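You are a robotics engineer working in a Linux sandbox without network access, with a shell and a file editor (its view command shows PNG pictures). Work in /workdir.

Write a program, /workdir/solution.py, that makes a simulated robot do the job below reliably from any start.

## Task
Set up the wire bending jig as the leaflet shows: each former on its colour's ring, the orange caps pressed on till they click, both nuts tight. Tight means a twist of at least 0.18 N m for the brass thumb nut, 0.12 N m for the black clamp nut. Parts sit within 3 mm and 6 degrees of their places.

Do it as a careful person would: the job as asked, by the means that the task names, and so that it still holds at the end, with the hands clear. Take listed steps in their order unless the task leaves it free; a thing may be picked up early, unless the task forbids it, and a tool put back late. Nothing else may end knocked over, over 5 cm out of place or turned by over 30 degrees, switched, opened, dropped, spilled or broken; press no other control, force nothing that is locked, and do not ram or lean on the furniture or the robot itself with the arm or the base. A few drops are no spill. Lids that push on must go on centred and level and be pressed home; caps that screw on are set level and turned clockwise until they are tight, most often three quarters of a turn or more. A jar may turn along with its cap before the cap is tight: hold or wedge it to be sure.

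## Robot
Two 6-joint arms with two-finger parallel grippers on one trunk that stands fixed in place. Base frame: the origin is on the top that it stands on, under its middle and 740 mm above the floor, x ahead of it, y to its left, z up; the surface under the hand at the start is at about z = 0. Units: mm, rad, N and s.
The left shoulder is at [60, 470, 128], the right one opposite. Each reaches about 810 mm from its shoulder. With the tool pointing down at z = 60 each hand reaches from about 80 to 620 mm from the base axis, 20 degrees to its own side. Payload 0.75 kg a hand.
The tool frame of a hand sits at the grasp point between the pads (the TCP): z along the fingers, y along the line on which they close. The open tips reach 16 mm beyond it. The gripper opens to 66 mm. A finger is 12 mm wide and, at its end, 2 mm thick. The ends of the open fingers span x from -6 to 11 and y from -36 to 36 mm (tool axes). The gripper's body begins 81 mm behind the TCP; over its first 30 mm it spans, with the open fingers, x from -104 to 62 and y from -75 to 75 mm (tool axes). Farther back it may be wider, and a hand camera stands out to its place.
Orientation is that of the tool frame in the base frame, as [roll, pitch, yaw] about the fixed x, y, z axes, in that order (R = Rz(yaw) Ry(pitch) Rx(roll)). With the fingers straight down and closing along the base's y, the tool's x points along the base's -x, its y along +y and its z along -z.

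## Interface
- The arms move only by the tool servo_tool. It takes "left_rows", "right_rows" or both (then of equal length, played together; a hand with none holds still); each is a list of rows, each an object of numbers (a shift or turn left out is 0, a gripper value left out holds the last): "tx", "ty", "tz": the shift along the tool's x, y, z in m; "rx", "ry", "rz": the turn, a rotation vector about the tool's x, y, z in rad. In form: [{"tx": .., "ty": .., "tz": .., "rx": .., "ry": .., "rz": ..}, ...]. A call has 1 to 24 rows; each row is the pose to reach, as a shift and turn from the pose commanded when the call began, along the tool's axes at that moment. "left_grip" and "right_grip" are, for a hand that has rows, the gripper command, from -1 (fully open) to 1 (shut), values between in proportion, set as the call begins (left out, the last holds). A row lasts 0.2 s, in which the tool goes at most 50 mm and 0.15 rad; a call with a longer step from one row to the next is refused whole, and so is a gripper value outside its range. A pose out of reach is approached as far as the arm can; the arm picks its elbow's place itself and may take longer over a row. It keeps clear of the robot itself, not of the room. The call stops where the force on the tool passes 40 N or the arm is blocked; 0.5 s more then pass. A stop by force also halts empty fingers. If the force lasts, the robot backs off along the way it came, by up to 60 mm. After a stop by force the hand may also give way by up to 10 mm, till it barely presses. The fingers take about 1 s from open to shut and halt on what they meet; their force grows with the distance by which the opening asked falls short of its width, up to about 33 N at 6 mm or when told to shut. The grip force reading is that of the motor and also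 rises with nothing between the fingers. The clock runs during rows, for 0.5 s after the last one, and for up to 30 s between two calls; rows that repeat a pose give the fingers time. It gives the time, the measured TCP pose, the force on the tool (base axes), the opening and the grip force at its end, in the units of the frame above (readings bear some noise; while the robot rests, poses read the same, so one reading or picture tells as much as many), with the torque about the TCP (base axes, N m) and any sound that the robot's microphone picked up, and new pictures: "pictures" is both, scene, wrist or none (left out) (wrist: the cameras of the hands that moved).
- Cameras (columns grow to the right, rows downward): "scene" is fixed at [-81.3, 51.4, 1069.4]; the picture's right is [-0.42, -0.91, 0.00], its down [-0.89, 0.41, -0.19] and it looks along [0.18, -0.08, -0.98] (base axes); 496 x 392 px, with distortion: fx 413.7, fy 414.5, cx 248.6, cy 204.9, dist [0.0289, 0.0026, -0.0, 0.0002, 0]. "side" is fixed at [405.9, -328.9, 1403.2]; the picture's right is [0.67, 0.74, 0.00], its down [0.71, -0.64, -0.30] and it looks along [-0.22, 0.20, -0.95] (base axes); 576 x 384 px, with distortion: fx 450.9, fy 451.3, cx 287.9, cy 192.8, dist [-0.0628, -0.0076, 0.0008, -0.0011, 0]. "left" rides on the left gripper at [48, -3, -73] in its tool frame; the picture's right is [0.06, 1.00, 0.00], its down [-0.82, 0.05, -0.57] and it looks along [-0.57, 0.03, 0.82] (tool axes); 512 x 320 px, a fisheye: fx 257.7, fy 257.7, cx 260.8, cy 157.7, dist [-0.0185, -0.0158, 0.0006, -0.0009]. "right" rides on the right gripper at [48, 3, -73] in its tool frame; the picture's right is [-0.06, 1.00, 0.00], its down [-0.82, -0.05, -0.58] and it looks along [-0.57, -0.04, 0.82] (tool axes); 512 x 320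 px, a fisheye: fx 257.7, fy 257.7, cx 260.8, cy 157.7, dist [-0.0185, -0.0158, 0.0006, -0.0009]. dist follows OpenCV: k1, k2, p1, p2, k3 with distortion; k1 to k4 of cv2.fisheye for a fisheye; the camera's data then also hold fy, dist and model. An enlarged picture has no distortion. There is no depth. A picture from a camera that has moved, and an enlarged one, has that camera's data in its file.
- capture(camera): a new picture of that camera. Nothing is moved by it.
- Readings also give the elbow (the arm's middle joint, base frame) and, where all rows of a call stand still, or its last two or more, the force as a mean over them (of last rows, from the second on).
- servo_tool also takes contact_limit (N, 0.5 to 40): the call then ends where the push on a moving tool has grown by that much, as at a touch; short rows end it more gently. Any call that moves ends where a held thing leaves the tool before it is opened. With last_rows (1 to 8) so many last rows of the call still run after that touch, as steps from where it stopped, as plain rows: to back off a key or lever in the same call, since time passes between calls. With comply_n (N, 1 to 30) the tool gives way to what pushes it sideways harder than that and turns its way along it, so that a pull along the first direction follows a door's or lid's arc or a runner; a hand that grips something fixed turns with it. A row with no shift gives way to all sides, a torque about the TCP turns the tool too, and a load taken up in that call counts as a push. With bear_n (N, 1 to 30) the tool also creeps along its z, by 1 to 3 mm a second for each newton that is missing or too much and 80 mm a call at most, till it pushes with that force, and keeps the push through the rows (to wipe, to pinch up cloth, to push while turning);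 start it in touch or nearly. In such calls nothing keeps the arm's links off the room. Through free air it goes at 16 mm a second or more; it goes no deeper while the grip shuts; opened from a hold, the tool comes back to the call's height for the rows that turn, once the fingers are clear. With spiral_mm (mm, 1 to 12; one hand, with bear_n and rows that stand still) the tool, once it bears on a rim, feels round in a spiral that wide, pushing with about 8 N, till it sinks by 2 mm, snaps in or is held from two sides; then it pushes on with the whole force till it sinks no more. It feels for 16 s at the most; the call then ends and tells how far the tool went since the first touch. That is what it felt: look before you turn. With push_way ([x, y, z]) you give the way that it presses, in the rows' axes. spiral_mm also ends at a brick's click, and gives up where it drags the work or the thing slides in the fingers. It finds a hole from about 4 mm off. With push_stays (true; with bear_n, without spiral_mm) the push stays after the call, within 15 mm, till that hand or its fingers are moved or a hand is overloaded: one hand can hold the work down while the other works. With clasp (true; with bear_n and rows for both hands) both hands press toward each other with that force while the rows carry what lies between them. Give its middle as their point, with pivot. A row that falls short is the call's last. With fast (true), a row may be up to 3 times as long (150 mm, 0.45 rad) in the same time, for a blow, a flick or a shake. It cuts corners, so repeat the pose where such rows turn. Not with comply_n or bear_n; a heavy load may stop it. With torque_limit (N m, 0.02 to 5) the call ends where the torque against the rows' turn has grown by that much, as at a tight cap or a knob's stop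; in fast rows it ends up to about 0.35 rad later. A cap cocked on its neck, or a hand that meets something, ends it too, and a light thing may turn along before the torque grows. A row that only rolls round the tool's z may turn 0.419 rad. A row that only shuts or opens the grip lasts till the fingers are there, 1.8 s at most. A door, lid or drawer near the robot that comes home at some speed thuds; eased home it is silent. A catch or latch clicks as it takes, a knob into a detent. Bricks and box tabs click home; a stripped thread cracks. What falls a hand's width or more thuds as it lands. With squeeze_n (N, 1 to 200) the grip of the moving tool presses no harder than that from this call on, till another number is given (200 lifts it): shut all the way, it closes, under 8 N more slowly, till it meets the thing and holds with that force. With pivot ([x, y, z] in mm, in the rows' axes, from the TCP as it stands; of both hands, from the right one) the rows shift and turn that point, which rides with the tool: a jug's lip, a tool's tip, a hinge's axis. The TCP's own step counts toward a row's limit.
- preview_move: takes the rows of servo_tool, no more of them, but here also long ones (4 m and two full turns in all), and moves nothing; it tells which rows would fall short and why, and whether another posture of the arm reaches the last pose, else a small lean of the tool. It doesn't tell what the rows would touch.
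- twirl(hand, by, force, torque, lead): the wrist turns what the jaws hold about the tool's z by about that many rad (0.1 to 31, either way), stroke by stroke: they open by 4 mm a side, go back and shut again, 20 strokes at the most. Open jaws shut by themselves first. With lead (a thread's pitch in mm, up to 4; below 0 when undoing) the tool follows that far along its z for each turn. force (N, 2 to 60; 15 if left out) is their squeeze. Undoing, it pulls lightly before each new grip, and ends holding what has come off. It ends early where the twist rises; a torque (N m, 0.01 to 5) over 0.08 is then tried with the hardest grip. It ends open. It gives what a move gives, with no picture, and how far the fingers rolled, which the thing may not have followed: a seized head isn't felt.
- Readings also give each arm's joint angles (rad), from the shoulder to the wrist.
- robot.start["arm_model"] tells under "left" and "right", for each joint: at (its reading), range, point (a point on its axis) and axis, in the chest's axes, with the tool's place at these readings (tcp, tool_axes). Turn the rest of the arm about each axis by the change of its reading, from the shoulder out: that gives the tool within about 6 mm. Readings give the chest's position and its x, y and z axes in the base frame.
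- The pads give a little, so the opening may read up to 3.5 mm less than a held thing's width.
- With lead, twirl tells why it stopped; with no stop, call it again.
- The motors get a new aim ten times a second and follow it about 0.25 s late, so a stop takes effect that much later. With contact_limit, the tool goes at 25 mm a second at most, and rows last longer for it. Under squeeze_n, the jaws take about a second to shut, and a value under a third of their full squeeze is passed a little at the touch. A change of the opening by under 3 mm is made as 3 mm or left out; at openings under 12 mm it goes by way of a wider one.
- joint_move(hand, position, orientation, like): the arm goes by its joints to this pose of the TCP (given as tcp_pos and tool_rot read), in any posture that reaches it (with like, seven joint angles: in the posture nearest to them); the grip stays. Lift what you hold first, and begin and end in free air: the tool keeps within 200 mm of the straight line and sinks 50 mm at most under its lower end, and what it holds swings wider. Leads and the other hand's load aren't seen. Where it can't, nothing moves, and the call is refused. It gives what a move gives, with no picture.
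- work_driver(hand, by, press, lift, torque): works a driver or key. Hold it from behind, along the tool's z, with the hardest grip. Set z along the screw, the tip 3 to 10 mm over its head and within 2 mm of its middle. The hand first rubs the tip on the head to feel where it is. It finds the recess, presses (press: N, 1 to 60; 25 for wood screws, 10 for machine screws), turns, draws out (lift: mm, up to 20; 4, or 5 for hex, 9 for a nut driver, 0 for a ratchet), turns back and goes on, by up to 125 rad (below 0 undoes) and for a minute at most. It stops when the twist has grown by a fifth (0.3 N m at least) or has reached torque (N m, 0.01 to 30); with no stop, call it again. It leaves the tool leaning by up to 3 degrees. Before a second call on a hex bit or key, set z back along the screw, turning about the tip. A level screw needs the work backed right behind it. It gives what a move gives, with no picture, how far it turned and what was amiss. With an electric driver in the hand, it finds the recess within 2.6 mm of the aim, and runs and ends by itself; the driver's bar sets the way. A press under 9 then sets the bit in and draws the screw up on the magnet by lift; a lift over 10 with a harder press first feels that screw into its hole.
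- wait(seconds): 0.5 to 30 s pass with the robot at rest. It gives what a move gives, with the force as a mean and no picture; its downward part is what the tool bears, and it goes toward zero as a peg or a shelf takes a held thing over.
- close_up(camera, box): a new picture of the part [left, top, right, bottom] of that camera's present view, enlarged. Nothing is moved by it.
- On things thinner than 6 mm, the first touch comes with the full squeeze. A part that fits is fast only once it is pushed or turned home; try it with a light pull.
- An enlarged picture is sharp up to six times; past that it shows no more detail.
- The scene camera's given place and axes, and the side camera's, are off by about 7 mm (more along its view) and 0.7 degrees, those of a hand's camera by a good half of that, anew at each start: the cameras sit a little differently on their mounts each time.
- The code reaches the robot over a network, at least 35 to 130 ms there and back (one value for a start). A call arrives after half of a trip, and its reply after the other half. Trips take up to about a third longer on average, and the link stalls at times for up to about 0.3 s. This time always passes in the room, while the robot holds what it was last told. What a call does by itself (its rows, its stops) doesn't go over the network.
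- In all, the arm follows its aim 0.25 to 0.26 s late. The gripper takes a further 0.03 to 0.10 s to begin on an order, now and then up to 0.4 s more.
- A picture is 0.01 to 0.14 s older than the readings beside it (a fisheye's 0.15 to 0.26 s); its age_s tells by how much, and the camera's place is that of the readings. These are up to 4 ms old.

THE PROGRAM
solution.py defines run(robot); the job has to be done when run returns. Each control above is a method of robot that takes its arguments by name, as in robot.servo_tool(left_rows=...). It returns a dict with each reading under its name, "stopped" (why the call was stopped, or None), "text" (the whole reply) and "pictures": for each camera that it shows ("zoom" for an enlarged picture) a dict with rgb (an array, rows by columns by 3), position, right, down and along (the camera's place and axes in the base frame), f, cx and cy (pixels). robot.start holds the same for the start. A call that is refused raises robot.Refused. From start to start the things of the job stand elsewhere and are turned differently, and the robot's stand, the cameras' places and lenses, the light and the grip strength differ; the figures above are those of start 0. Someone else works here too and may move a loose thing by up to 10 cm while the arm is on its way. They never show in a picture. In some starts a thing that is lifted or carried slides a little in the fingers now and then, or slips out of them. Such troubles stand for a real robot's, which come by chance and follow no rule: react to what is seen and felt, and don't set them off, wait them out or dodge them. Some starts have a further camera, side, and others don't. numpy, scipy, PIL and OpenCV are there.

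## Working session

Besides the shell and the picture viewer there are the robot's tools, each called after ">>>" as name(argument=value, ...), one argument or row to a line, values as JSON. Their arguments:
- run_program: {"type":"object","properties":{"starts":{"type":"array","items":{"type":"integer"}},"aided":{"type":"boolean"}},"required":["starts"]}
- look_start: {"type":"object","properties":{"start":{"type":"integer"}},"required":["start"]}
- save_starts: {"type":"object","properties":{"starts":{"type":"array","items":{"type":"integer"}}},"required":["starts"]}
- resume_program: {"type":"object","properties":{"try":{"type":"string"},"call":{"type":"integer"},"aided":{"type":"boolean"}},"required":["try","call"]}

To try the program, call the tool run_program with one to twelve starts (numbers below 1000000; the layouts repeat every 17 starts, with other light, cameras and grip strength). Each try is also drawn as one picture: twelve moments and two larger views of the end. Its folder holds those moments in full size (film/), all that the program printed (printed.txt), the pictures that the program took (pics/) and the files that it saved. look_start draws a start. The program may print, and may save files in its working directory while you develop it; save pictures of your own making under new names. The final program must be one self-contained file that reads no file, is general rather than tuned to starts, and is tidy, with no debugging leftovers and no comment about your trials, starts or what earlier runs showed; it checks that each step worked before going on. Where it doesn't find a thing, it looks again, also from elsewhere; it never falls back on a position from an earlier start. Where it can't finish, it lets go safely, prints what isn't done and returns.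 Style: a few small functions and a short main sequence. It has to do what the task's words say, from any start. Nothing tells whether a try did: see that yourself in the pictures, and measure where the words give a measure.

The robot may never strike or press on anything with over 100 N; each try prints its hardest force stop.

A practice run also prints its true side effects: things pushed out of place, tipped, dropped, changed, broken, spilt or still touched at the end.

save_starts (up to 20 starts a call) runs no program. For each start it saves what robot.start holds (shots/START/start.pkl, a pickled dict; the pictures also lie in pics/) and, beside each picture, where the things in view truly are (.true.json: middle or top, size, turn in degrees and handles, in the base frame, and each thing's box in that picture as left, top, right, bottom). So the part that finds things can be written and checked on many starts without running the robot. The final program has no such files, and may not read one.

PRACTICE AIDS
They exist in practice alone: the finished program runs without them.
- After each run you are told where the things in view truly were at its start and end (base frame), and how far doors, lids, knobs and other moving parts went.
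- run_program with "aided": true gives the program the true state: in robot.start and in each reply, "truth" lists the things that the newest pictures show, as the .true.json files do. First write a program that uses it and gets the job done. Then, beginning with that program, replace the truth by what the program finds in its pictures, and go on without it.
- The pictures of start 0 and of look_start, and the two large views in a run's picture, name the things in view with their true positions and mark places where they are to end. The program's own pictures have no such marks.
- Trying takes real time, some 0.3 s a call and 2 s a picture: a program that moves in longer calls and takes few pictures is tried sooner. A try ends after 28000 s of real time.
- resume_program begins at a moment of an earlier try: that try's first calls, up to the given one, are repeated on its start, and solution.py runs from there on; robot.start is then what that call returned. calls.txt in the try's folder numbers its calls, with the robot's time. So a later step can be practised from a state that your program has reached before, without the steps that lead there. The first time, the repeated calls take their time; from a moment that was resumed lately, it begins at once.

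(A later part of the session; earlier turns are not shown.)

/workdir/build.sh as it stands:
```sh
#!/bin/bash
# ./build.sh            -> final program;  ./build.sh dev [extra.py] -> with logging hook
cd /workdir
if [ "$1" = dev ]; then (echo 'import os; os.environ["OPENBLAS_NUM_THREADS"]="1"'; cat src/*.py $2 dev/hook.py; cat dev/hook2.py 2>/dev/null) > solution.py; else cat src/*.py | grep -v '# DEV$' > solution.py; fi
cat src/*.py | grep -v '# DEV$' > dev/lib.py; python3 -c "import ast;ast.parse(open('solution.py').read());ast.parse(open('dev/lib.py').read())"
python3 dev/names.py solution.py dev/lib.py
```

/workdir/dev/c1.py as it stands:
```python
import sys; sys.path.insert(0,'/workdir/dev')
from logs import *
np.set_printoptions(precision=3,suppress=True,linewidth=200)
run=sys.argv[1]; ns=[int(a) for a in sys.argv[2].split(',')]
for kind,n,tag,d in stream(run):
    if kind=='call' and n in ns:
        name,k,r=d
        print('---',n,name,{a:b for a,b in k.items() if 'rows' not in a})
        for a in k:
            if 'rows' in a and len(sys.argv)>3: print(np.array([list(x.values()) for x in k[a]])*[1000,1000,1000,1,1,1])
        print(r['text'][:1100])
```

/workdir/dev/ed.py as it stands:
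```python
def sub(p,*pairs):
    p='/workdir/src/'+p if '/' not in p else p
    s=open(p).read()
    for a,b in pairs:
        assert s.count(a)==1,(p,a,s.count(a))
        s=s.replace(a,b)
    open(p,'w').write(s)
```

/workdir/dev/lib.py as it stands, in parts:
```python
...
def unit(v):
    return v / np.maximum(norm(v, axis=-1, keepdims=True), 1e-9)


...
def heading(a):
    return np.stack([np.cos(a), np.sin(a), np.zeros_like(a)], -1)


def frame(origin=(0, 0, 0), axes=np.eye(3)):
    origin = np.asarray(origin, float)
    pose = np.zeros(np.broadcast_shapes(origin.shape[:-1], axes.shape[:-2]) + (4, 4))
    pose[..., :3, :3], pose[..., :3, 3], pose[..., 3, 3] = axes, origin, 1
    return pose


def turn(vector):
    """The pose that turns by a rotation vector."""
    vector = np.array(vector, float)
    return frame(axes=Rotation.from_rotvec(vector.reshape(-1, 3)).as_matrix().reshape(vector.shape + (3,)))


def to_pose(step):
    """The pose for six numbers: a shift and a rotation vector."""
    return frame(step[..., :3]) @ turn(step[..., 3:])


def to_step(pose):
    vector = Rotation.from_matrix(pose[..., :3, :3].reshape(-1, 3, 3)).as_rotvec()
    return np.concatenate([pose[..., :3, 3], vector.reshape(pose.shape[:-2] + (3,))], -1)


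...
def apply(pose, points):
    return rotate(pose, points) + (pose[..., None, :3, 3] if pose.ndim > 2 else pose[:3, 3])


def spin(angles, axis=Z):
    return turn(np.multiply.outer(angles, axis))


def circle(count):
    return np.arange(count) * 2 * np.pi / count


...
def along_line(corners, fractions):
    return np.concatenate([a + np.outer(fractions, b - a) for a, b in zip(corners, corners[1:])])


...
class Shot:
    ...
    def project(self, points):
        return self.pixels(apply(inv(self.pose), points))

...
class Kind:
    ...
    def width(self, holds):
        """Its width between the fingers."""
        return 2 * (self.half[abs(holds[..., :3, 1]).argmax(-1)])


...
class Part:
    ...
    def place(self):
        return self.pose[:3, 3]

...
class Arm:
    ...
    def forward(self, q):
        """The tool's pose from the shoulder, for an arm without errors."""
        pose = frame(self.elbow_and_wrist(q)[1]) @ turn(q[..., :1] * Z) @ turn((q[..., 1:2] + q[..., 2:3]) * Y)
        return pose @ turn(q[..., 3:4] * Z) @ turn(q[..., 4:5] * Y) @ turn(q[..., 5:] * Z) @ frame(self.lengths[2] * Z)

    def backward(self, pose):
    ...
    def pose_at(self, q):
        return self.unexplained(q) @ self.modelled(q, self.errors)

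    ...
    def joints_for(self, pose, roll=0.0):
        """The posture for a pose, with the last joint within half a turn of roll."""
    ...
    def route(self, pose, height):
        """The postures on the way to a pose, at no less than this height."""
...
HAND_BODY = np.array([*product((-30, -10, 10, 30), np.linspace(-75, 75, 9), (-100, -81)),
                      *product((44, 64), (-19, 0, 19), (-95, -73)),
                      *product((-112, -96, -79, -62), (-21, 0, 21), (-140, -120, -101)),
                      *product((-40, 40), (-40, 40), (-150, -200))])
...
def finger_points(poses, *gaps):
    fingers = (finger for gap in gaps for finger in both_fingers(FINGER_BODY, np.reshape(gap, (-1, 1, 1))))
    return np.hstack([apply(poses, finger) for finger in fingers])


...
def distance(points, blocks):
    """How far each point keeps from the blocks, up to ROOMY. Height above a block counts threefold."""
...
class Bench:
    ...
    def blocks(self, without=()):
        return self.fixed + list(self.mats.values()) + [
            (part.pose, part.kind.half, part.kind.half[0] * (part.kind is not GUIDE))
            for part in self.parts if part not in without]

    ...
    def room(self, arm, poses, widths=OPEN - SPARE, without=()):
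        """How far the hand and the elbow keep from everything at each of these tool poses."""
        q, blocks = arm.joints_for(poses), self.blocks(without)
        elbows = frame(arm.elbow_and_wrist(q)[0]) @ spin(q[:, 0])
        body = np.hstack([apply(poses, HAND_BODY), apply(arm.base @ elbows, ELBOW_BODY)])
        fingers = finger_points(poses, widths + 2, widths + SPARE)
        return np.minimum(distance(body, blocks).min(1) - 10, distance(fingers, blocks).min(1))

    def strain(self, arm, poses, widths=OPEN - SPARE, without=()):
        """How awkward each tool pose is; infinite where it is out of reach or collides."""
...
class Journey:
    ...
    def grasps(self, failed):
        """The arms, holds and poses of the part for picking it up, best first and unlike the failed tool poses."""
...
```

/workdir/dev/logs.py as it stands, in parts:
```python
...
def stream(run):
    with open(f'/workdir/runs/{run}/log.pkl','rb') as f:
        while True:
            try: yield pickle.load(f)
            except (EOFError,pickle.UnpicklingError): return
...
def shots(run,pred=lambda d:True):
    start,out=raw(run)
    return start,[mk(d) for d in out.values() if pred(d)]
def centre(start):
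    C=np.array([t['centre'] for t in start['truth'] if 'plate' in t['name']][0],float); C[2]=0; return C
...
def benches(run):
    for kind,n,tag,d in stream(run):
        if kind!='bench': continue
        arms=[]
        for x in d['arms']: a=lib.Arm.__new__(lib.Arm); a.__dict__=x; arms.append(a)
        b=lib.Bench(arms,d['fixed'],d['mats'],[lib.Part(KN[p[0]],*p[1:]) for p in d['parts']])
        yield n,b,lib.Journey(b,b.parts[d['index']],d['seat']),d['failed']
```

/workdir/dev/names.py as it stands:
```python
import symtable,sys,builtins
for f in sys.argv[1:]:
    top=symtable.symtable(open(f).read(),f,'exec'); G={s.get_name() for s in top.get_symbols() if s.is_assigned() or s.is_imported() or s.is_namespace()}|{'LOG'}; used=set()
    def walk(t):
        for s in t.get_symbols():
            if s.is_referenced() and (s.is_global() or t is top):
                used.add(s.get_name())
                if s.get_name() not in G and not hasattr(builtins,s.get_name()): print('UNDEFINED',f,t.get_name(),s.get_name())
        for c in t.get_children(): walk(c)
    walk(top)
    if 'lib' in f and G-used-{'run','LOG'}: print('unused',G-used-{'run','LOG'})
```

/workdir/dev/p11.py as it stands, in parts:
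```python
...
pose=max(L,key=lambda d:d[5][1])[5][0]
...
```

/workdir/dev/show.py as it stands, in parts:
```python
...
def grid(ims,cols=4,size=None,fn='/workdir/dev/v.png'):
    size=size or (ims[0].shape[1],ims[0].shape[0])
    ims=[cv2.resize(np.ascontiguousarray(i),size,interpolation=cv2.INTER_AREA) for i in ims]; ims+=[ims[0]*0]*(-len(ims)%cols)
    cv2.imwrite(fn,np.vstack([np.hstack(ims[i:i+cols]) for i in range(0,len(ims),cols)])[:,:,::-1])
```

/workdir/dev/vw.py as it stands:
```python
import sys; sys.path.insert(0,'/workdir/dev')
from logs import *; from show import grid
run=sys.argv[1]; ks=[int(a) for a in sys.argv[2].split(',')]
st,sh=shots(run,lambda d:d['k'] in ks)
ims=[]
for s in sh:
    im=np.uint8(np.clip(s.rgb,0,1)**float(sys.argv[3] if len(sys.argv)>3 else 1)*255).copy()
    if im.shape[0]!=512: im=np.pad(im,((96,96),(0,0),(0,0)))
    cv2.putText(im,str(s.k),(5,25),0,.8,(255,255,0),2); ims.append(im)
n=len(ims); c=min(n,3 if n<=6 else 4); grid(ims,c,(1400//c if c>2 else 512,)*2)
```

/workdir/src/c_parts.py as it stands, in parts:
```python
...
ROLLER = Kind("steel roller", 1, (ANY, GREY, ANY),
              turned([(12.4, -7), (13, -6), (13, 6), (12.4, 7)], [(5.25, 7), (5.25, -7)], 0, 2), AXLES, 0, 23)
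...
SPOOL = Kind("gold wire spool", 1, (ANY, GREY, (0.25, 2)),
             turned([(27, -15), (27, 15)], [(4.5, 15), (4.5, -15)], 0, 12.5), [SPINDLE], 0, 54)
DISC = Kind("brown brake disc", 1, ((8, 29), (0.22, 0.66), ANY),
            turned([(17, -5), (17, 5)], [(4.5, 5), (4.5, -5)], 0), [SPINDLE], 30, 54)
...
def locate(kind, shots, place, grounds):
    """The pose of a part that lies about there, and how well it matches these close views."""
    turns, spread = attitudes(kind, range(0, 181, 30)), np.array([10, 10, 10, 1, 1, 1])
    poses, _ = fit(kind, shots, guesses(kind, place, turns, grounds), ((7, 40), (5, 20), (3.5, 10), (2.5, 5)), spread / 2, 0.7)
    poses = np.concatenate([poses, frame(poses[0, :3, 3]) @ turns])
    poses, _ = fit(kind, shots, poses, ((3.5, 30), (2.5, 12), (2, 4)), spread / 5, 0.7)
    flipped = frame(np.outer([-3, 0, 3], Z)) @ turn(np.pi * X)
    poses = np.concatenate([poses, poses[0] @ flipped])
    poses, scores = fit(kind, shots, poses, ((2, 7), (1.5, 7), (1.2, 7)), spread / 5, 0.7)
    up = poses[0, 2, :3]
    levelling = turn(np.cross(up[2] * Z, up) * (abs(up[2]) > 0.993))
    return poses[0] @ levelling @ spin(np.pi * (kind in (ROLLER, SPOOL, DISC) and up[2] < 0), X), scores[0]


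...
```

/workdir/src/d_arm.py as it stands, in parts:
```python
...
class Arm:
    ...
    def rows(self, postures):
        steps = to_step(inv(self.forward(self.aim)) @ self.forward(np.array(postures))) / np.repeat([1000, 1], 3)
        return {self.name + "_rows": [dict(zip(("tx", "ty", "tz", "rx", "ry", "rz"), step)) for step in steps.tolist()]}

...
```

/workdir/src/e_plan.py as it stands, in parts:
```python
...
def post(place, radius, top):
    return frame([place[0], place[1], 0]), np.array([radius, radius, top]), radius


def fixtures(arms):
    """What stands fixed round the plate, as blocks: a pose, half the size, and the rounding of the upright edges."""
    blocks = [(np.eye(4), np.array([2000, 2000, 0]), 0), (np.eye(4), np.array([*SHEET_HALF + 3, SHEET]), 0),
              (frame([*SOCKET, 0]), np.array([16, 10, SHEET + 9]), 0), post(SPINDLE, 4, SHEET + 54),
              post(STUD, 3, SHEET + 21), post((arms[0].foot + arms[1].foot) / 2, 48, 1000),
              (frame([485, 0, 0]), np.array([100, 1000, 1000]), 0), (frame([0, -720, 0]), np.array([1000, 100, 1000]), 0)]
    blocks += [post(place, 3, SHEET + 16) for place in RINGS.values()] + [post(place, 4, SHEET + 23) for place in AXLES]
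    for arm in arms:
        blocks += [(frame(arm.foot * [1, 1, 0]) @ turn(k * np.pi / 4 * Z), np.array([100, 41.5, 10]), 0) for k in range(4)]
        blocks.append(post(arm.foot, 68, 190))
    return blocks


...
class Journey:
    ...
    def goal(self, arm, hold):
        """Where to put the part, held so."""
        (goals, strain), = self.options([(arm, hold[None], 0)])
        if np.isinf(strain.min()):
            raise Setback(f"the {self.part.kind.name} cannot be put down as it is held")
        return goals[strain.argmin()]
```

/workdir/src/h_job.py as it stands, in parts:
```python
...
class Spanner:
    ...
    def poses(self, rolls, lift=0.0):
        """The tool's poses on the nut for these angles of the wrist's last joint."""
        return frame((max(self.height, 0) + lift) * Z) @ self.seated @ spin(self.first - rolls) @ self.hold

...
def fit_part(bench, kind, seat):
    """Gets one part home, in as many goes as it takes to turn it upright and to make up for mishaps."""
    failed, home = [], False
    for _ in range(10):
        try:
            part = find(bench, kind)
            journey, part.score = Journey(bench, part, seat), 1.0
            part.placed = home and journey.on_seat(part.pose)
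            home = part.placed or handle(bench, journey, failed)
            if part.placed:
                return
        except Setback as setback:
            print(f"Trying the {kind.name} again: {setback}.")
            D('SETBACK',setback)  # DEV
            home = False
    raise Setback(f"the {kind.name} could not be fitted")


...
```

View /workdir/dev/v.png

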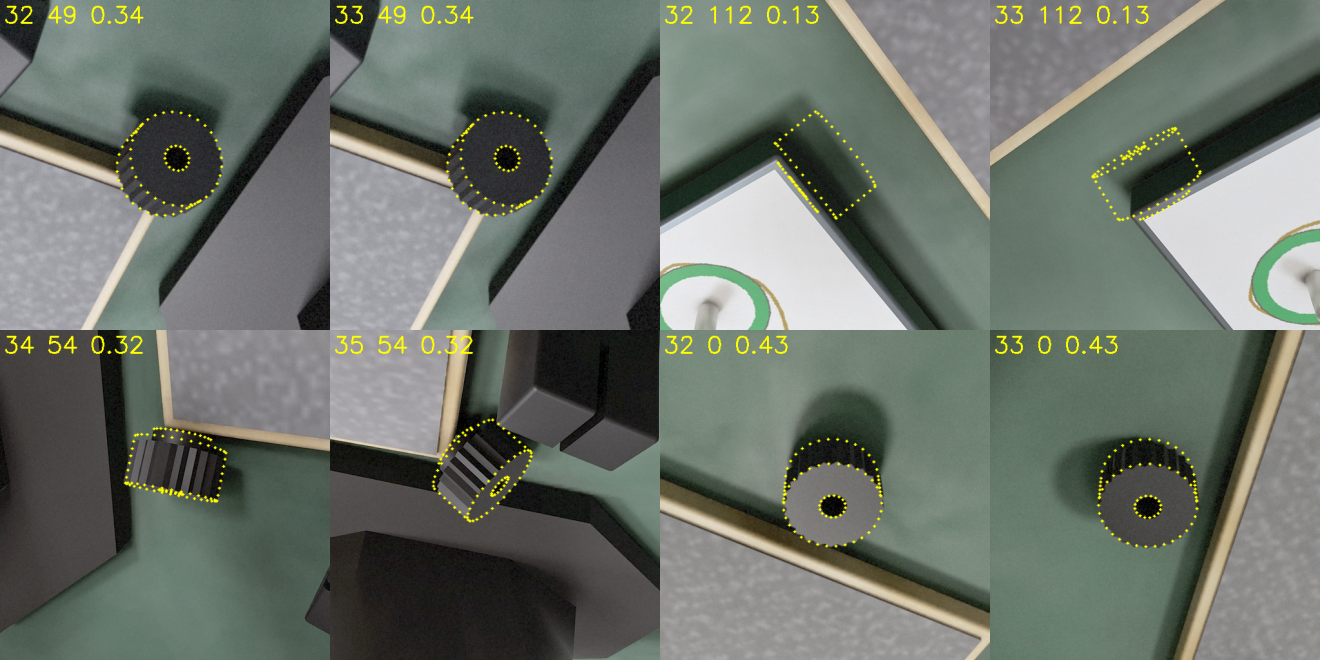

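```bash
cd /workdir/dev && cat > p12.py <<'E'
from logs import *; from lib import *
np.set_printoptions(precision=2,suppress=True,linewidth=200)
for n,b,j,failed in benches('018_start18'):
    print(n,[(p.kind.name[:5],p.place.round(),round(p.score,2)) for p in b.parts],b.mats[-1][0][:2,[0,3]].T.ravel(),b.arms[1].foot)
    g=j.grasps(failed); 
    for a,h,ps in g[:2]:
        T=ps@h; w=j.part.kind.width(h); print(a.joints_for(T),T[:3,2],b.strain(a,T[None],w,[j.part]),b.room(a,T[None],w,[j.part]),distance(apply(T,HAND_BODY),b.blocks([j.part])).min())
    a,h,ps=g[0]; print(a.route(ps@h@frame(-25*Z),150)[::3])
E
python3 p12.py; python3 c1.py 018_start18 79 | grep -E "right_(tcp|ft|joint)|stop|leant"; python3 vw.py 018_start18 36,39 .6
```

```text
73 [('purpl', array([ 149., -373.,    9.]), np.float64(0.48)), ('red f', array([ 130., -248.,   17.]), np.float64(0.47)), ('blue ', array([  17., -241.,   18.]), np.float64(0.47)), ('green', array([ 106., -414.,   15.]), np.float64(0.43)), ('slott', array([   6., -429.,   16.]), np.float64(0.38)), ('yello', array([  85., -311.,   18.]), np.float64(0.33)), ('black', array([ -46., -419.,   11.]), 1.0)] [   1.      0.05   33.   -307.  ] [-173.07 -412.01  126.93]
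[-0.64  0.28  2.32  0.37  1.29  1.42] [-0.32  0.61 -0.72] [8.5] [1.77] 21.490762274844656
[-0.63  0.39  2.28  0.38  1.34  1.72] [-0.38  0.67 -0.63] [6.11] [2.01] 18.617831666817892
[[-0.05  0.03  1.91  0.07  1.71  2.81]
 [-0.13  0.02  1.93  0.11  1.73  2.63]
 [-0.22  0.01  1.95  0.15  1.75  2.46]
 [-0.31  0.    1.98  0.19  1.76  2.28]
 [-0.4  -0.01  2.    0.23  1.78  2.1 ]
 [-0.49 -0.02  2.03  0.27  1.79  1.92]
 [-0.58 -0.02  2.06  0.31  1.8   1.74]
 [-0.67 -0.03  2.09  0.35  1.81  1.56]]
85 [('purpl', array([ 149., -373.,    9.]), np.float64(0.48)), ('red f', array([ 130., -248.,   17.]), np.float64(0.47)), ('blue ', array([  17., -241.,   18.]), np.float64(0.47)), ('green', array([ 106., -414.,   15.]), np.float64(0.43)), ('slott', array([   6., -429.,   16.]), np.float64(0.38)), ('yello', array([  85., -311.,   18.]), np.float64(0.33)), ('black', array([ -46., -418.,   11.]), 1.0)] [   1.      0.05   33.   -307.  ] [-173.07 -412.01  126.93]
[-0.51  0.42  2.21  0.3   1.39 -1.28] [-0.52  0.58 -0.62] [8.71] [0.77] 24.75126151658749
[-0.63  0.38  2.28  0.38  1.34 -1.38] [-0.38  0.68 -0.63] [7.39] [1.65] 17.740110930191122
[[-0.02  0.03  1.9   0.07  1.71  2.84]
 [-0.09  0.04  1.91  0.1   1.74  2.27]
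 [-0.16  0.05  1.93  0.13  1.77  1.7 ]
 [-0.24  0.06  1.94  0.16  1.8   1.12]
 [-0.31  0.07  1.96  0.2   1.83  0.55]
 [-0.38  0.08  1.97  0.23  1.85 -0.02]
 [-0.46  0.1   1.99  0.26  1.87 -0.59]
 [-0.53  0.11  2.01  0.29  1.89 -1.17]]
right_tcp_pos: [199.6, -485.6, 27.0]
right_ft_force: [6.2, -15.1, 25.4]
right_joint angles: [-0.649, 0.173, 0.0, 2.452, 0.377, 1.363, 1.721]
```

View /workdir/dev/v.png

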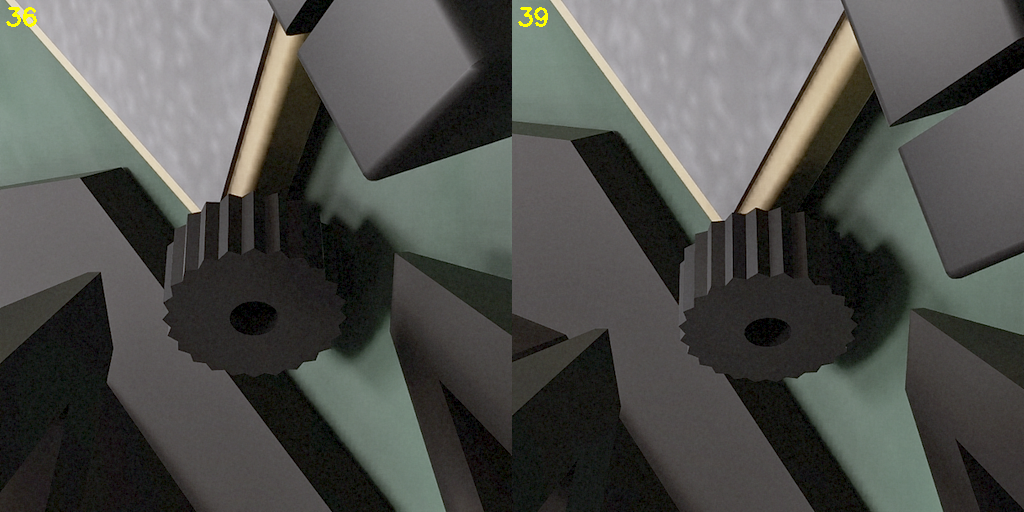

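```bash
cd /workdir/dev && cat > p13.py <<'E'
from logs import *; from lib import *; from show import grid
import glob,os
np.set_printoptions(precision=1,suppress=True,linewidth=200)
for r in sorted(glob.glob('../runs/01[78]_*')):
    run=os.path.basename(r)
    if run=='018_start32': continue
    st=next(stream(run))[3]; C=centre(st); n,b,j,f=next(benches(run))
    print(run,[(a.foot-(a.shoulder-C)) for a in b.arms],[np.degrees(to_step(a.base@to_pose(a.errors[10:16]))[3:]) for a in b.arms])
ims=[]
for run,ks in (('018_start18',(34,35,29)),('018_start28',(29,28))):
    st,sh=shots(run,lambda d:d['k'] in ks); C=centre(st); F=np.array([60,-470,0])-C
    for s in sh:
        im=np.uint8(np.clip(s.rgb,0,1)**.5*255).copy()
        if s.fisheye: im=cv2.resize(im[:200,312:],(512,512))
        for z,col in((0,(255,0,0)),(10,(255,255,0))):
            P=along_line(F+z*Z+100/np.cos(np.pi/8)*heading(np.pi/8+np.arange(9)*np.pi/4),np.arange(20)/20); px=s.project(P)
            if s.fisheye: px=(px-[312,0]+.5)*512/200
            for p in px: cv2.circle(im,tuple(np.int32(p*8)),12,col,-1,cv2.LINE_AA,3)
        ims.append(im)
grid(ims,3,(420,420))
E
python3 p13.py
```

```text
017_start12 [array([-8.1, -2.6, -1.1]), array([-7.4, -0.7, -0.4])] [array([ 0.2, -0.5,  0.8]), array([-0. ,  0. , -0.5])]
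017_start14 [array([-3.5,  1.1, -1.1]), array([ 8.3,  0.5, -1.1])] [array([ 0.2, -0. ,  0.3]), array([-0.3,  0.3,  1.2])]
017_start3 [array([-3.4,  3. , -0.1]), array([ 0.2,  0. , -0.1])] [array([-0.3, -0.2,  0.5]), array([-0. ,  0.3,  1.4])]
017_start7 [array([ 2.2,  1. , -0.1]), array([ 8. , -4.5, -0.9])] [array([0.1, 0.1, 0.1]), array([0.4, 0.1, 1. ])]
018_start18 [array([-2. , -0.1, -2.3]), array([-3.1,  3.1, -1.2])] [array([-0.2, -0. ,  3. ]), array([-0.1, -0.1, -1.2])]
018_start20 [array([-4. ,  3.1, -0.8]), array([ 0.6,  0.4, -0.1])] [array([-0.3, -0.2,  0.6]), array([0.1, 0.3, 1.4])]
018_start21 [array([ 6.1, -0.2, -1.2]), array([-0.4,  5.2, -1. ])] [array([ 0.2, -0. ,  1.3]), array([-0.3,  0.7,  2.3])]
018_start22 [array([-3.5, -2.3, -2.4]), array([-4.6, -2.6, -1.4])] [array([0.5, 0.2, 1.1]), array([0.2, 0.4, 1.1])]
018_start24 [array([0.7, 1.1, 1.1]), array([ 7.7, -5.1,  0.3])] [array([0.1, 0.2, 0.1]), array([0.4, 0.2, 1. ])]
018_start25 [array([-5. , -3.6, -2.1]), array([ 2.8,  1.1, -1. ])] [array([0.3, 0.3, 2.5]), array([-0.3,  0.1,  0. ])]
018_start26 [array([ 0. , -0.4, -0.3]), array([-5.3, -0.9, -1.4])] [array([ 0.5, -0.2, -0.2]), array([-0.1,  0.4, -1.7])]
018_start28 [array([ 6.9,  6.4, -1.2]), array([ 2.8,  1.5, -0.8])] [array([-0.2, -0.2, -0.4]), array([ 0. ,  0. , -1.4])]
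018_start29 [array([-9.3, -3. ,  0.1]), array([-7.2, -1. , -0.1])] [array([ 0.1, -0.5,  0.9]), array([ 0.1, -0. ,  1. ])]
018_start30 [array([-6. ,  1.4, -0.4]), array([-6.4, -2.2, -0.7])] [array([ 0.1, -0.3,  1.5]), array([-0. , -0.3, -1.8])]
018_start33 [array([ 1.4, -0.5, -0.8]), array([ 8.8,  4.6, -0.8])] [array([-0.1, -0.3, -1.6]), array([-0.2, -0.1, -0.9])]
```

View /workdir/dev/v.png

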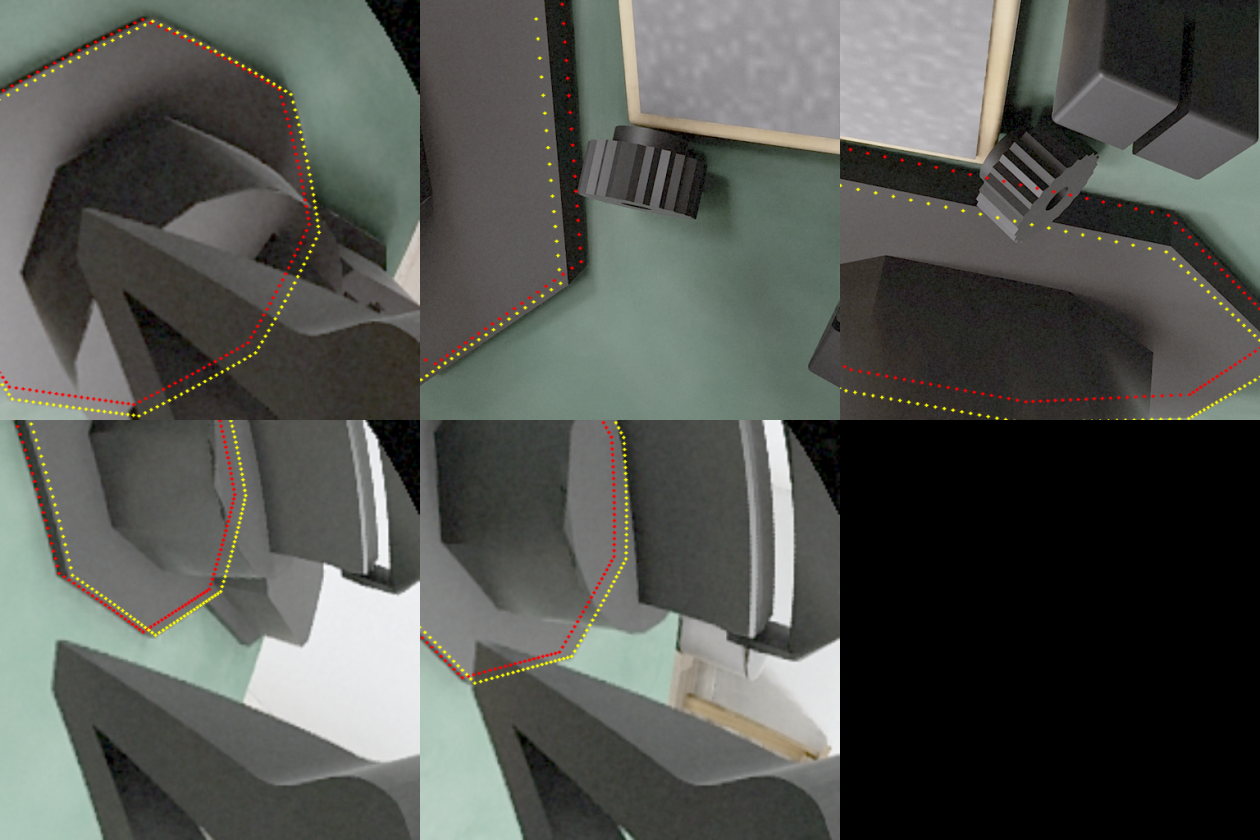

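```bash
cd /workdir/dev && cat > p12.py <<'E'
from logs import *; from lib import *
np.set_printoptions(precision=1,suppress=True,linewidth=200)
n,b,j,failed=next(benches('018_start18')); a=b.arms[1]
st=next(stream('018_start18'))[3]; F=a.shoulder-centre(st)
for kind,n,tag,d in stream('018_start18'):
    if kind=='play' and n in(79,96):
        P=finger_points(a.pose_at(d[5])[None],d[8])[0]
        for f in (a.foot,F):
            ap=((P-f)@heading(circle(8)).T).max(1); i=np.argsort(ap+.6*P[:,2])[:5]; print(n,np.c_[ap,P[:,2]][i].ravel())
    if kind=='call' and n==87: print(d[2]['text'][:420]); print(a.backward(a.forward(prev)@to_pose(np.array([list(x.values()) for x in d[1]['right_rows']])*[1e3,1e3,1e3,1,1,1]))[:,5])
    if kind=='play': prev=d[3][-1]
E
python3 p12.py
```

```text
79 [134.   -0.5 133.5   0.7 134.    4.3 135.8   1.6 122.8  24.6]
79 [130.9  -0.5 130.4   0.7 130.9   4.3 132.7   1.6 119.8  24.6]
right hand would fall short: row 8, 9, 10 (row 8: joint 6 at its end (1 is at the shoulder); short by 2.0 mm and 2.251 rad; another posture of the arm reaches the last pose)
[ 2.8  2.3  1.7  1.1  0.6 -0.  -0.6 -1.2 -1.3 -1.3]
96 [116.1  26.6 116.8  25.5 132.4   1.  133.1  -0.1 119.8  26.6]
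96 [113.1  26.6 113.8  25.5 129.4   1.  130.1  -0.1 116.8  26.6]
```

```bash
cd /workdir && python3 - <<'E'
import sys; sys.path.insert(0,'dev')
from ed import sub
sub('e_plan.py',('(np.eye(4), np.array([2000, 2000, 0]), 0)','(frame(-500 * Z), np.array([2000, 2000, 500]), 0)'),
('np.array([100, 41.5, 10])','np.array([102, 42, 10])'),
('        blocks.append(post(arm.foot, 68, 190))','        blocks += [post(arm.foot, radius, top) for radius, top in ((94, 25), (82, 45), (68, 190))]'))
sub('d_arm.py',('''        return {self.name + "_rows":''','''        for before, vector in zip(steps[:, 3:], steps[1:, 3:]):
            vector -= 2 * np.pi * unit(vector) * (norm(vector - before) > np.pi)
        return {self.name + "_rows":'''))
sub('c_parts.py',('''    up = poses[0, 2, :3]
    levelling = turn(np.cross(up[2] * Z, up) * (abs(up[2]) > 0.993))
    return poses[0] @ levelling @ spin(np.pi * (kind in (ROLLER, SPOOL, DISC) and up[2] < 0), X), scores[0]
''','''    pose = poses[np.argmax(scores + 0.006 * poses[:, 2, 2])]
    up = pose[2, :3]
    levelling = turn(np.cross(up[2] * Z, up) * (abs(up[2]) > 0.993))
    return pose @ levelling @ spin(np.pi * (kind in (ROLLER, SPOOL, DISC) and up[2] < 0), X), scores[0]
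'''))
sub('h_job.py',('''        except Setback as setback:
            print(f"Trying''','''        except Setback as setback:
            if "was found." in f"{setback}.": raise  # DEV
            print(f"Trying'''))
E
./build.sh dev; cd dev; OPENBLAS_NUM_THREADS=1 python3 p11.py | tail -4; cat > p12.py <<'E'
from logs import *; from lib import *
np.set_printoptions(precision=2,suppress=True,linewidth=200)
n,b,j,failed=next(benches('018_start18')); g=j.grasps(failed); print(len(g))
for a,h,ps in g[:4]:
    T=ps@h; w=j.part.kind.width(h); print(a.joints_for(T),T[:3,2],b.strain(a,T[None],w,[j.part]),b.room(a,T[None],w,[j.part]),j.goal(a,h)[:3,2:].T.ravel())
E
python3 p12.py
```

```text
36 11.640717267990112
[-0.06  0.29  2.27  0.14  1.25  0.12] [3.32] [   0.   -1.    0.   75. -340.   17.]
[-0.06  0.29  2.27  0.14  1.25  0.12] [3.32] [   0.   -1.    0.   75. -340.   17.]
[-0.05  0.29  2.27  0.15  1.25  0.13] [2.89] [   0.   -1.    0.   75. -340.   17.]
150
[-0.64  0.28  2.32  0.37  1.29  1.42] [-0.32  0.61 -0.72] [8.5] [1.77] [   0.     0.     1.  -135.   -85.     7.5]
[-0.63  0.39  2.28  0.38  1.34  1.72] [-0.38  0.67 -0.63] [6.11] [2.01] [   0.     0.     1.  -135.   -85.     7.5]
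[-0.51  0.41  2.2   0.29  1.41 -1.31] [-0.53  0.57 -0.63] [7.95] [1.03] [   0.     0.     1.  -135.   -85.     7.5]
[-0.49  0.34  2.24  0.28  1.36 -1.43] [-0.49  0.53 -0.69] [8.01] [1.21] [   0.     0.     1.  -135.   -85.     7.5]
```

>>> run_program(
  starts=[18,28],
  aided=true,
)

```text
start 18: the program ran to its end; ended at 2220 s after 1095 calls; force stops 0; side effects: none; picture: runs/019_start18/film.png
truly, at the start (base frame, mm): wire jig plate middle [230.0, -55.0, 35.0], turned -90.0 degrees; gold wire spool middle [318.0, 313.0, 25.0], turned -90.0 degrees; brown brake disc middle [320.0, 247.0, 15.0], turned -90.0 degrees; steel roller middle [263.0, 376.0, 7.0], turned 81.0 degrees; steel roller middle [170.0, 321.0, 12.0], turned 4.0 degrees; steel roller middle [262.0, 195.0, 17.0], turned -90.0 degrees; red former middle [360.0, -303.0, 17.0], turned -91.0 degrees; yellow former middle [316.0, -366.0, 20.0], turned -87.0 degrees; green former middle [337.0, -468.0, 16.0], turned -144.0 degrees; blue former middle [247.0, -297.0, 20.0], turned -87.0 degrees; purple former middle [379.0, -429.0, 10.0], turned -176.0 degrees; slotted wire guide middle [237.0, -485.0, 16.0], turned -16.0 degrees; brass thumb nut middle [320.0, 187.0, 18.0], turned -90.0 degrees; orange axle cap middle [331.0, 372.0, 8.0], turned 53.0 degrees; orange axle cap middle [376.0, 202.0, 9.0], turned -85.0 degrees; orange axle cap middle [219.0, 333.0, 18.0], turned -50.0 degrees
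truly, at the end (base frame, mm): wire jig plate middle [230.0, -55.0, 35.0], turned -90.0 degrees; gold wire spool middle [257.0, 75.0, 31.0], turned -123.0 degrees; brown brake disc middle [258.0, 76.0, 51.0], turned -135.0 degrees; steel roller middle [254.0, -46.0, 23.0], turned -157.0 degrees; steel roller middle [123.0, 415.0, 7.0], turned 113.0 degrees; steel roller middle [214.0, -21.0, 23.0], turned -117.0 degrees; red former middle [266.0, -116.0, 26.0], turned 132.0 degrees; yellow former middle [191.0, -137.0, 26.0], turned -56.0 degrees; green former middle [275.0, -181.0, 26.0], turned -159.0 degrees; blue former middle [228.0, -200.0, 26.0], turned -73.0 degrees; purple former middle [184.0, -83.0, 26.0], turned -129.0 degrees; slotted wire guide middle [189.0, 43.0, 32.0], turned 90.0 degrees; brass thumb nut middle [258.0, 75.0, 63.0], turned 90.0 degrees; orange axle cap middle [214.0, -21.0, 38.0], turned 173.0 degrees; orange axle cap middle [254.0, 3.0, 38.0], turned 115.0 degrees; orange axle cap middle [254.0, -47.0, 38.0], turned 151.0 degrees
Trying the steel roller again: it is no longer where it was.
Trying the steel roller again: it would not go down.
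Trying the steel roller again: it is no longer where it was.
Trying the steel roller again: no way was found to take it.
GIVEN UP no steel roller was found
The jig is set up.
real 2579 cpu 175 pics 332

start 28: the program ran to its end; ended at 1654 s after 797 calls; force stops 0; side effects: none; picture: runs/019_start28/film.png
truly, at the start (base frame, mm): wire jig plate middle [230.0, -5.0, 35.0], turned -90.0 degrees; gold wire spool middle [265.0, 396.0, 25.0], turned -13.0 degrees; brown brake disc middle [320.0, 297.0, 15.0], turned -90.0 degrees; steel roller middle [378.0, 390.0, 7.0], turned -81.0 degrees; steel roller middle [370.0, 251.0, 12.0], turned 62.0 degrees; steel roller middle [349.0, 192.0, 7.0], turned -146.0 degrees; red former middle [320.0, -253.0, 20.0], turned -90.0 degrees; yellow former middle [270.0, -436.0, 10.0], turned -70.0 degrees; green former middle [378.0, -396.0, 10.0], turned -122.0 degrees; blue former middle [373.0, -291.0, 10.0], turned 28.0 degrees; purple former middle [345.0, -197.0, 10.0], turned 32.0 degrees; slotted wire guide middle [181.0, -447.0, 7.0], turned 0.0 degrees; brass thumb nut middle [371.0, 303.0, 10.0], turned -14.0 degrees; orange axle cap middle [210.0, 365.0, 18.0], turned -90.0 degrees; orange axle cap middle [164.0, 402.0, 9.0], turned -101.0 degrees; orange axle cap middle [210.0, 245.0, 18.0], turned -90.0 degrees
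truly, at the end (base frame, mm): wire jig plate middle [230.0, -5.0, 35.0], turned -90.0 degrees; gold wire spool middle [259.0, 125.0, 31.0], turned -35.0 degrees; brown brake disc middle [258.0, 124.0, 51.0], turned -122.0 degrees; steel roller middle [254.0, 4.0, 23.0], turned 117.0 degrees; steel roller middle [254.0, 53.0, 23.0], turned 78.0 degrees; steel roller middle [214.0, 30.0, 23.0], turned -58.0 degrees; red former middle [266.0, -67.0, 26.0], turned -36.0 degrees; yellow former middle [192.0, -87.0, 26.0], turned -60.0 degrees; green former middle [276.0, -130.0, 26.0], turned -26.0 degrees; blue former middle [228.0, -151.0, 26.0], turned -51.0 degrees; purple former middle [184.0, -33.0, 26.0], turned -30.0 degrees; slotted wire guide middle [190.0, 93.0, 32.0], turned -90.0 degrees; brass thumb nut middle [258.0, 125.0, 63.0], turned 29.0 degrees; orange axle cap middle [254.0, 53.0, 38.0], turned -96.0 degrees; orange axle cap middle [254.0, 3.0, 38.0], turned -128.0 degrees; orange axle cap middle [214.0, 29.0, 38.0], turned -80.0 degrees
The jig is set up.
real 1917 cpu 113 pics 182
```

```bash
cd /workdir && ls && wc -l src/*.py && cat build.sh && ls runs | tail -20
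```

```text
build.sh
dev
pics
runs
shots
solution.py
src
start0
  115 src/a_base.py
  227 src/b_sight.py
  230 src/c_parts.py
  209 src/d_arm.py
  219 src/e_plan.py
   76 src/f_start.py
  120 src/g_find.py
  253 src/h_job.py
 1449 total
#!/bin/bash
# ./build.sh            -> final program;  ./build.sh dev [extra.py] -> with logging hook
cd /workdir
if [ "$1" = dev ]; then (echo 'import os; os.environ["OPENBLAS_NUM_THREADS"]="1"'; cat src/*.py $2 dev/hook.py; cat dev/hook2.py 2>/dev/null) > solution.py; else cat src/*.py | grep -v '# DEV$' > solution.py; fi
cat src/*.py | grep -v '# DEV$' > dev/lib.py; python3 -c "import ast;ast.parse(open('solution.py').read());ast.parse(open('dev/lib.py').read())"
python3 dev/names.py solution.py dev/lib.py
016_start2
016_start4
017_start12
017_start14
017_start3
017_start7
018_start18
018_start20
018_start21
018_start22
018_start24
018_start25
018_start26
018_start28
018_start29
018_start30
018_start32
018_start33
019_start18
019_start28
```

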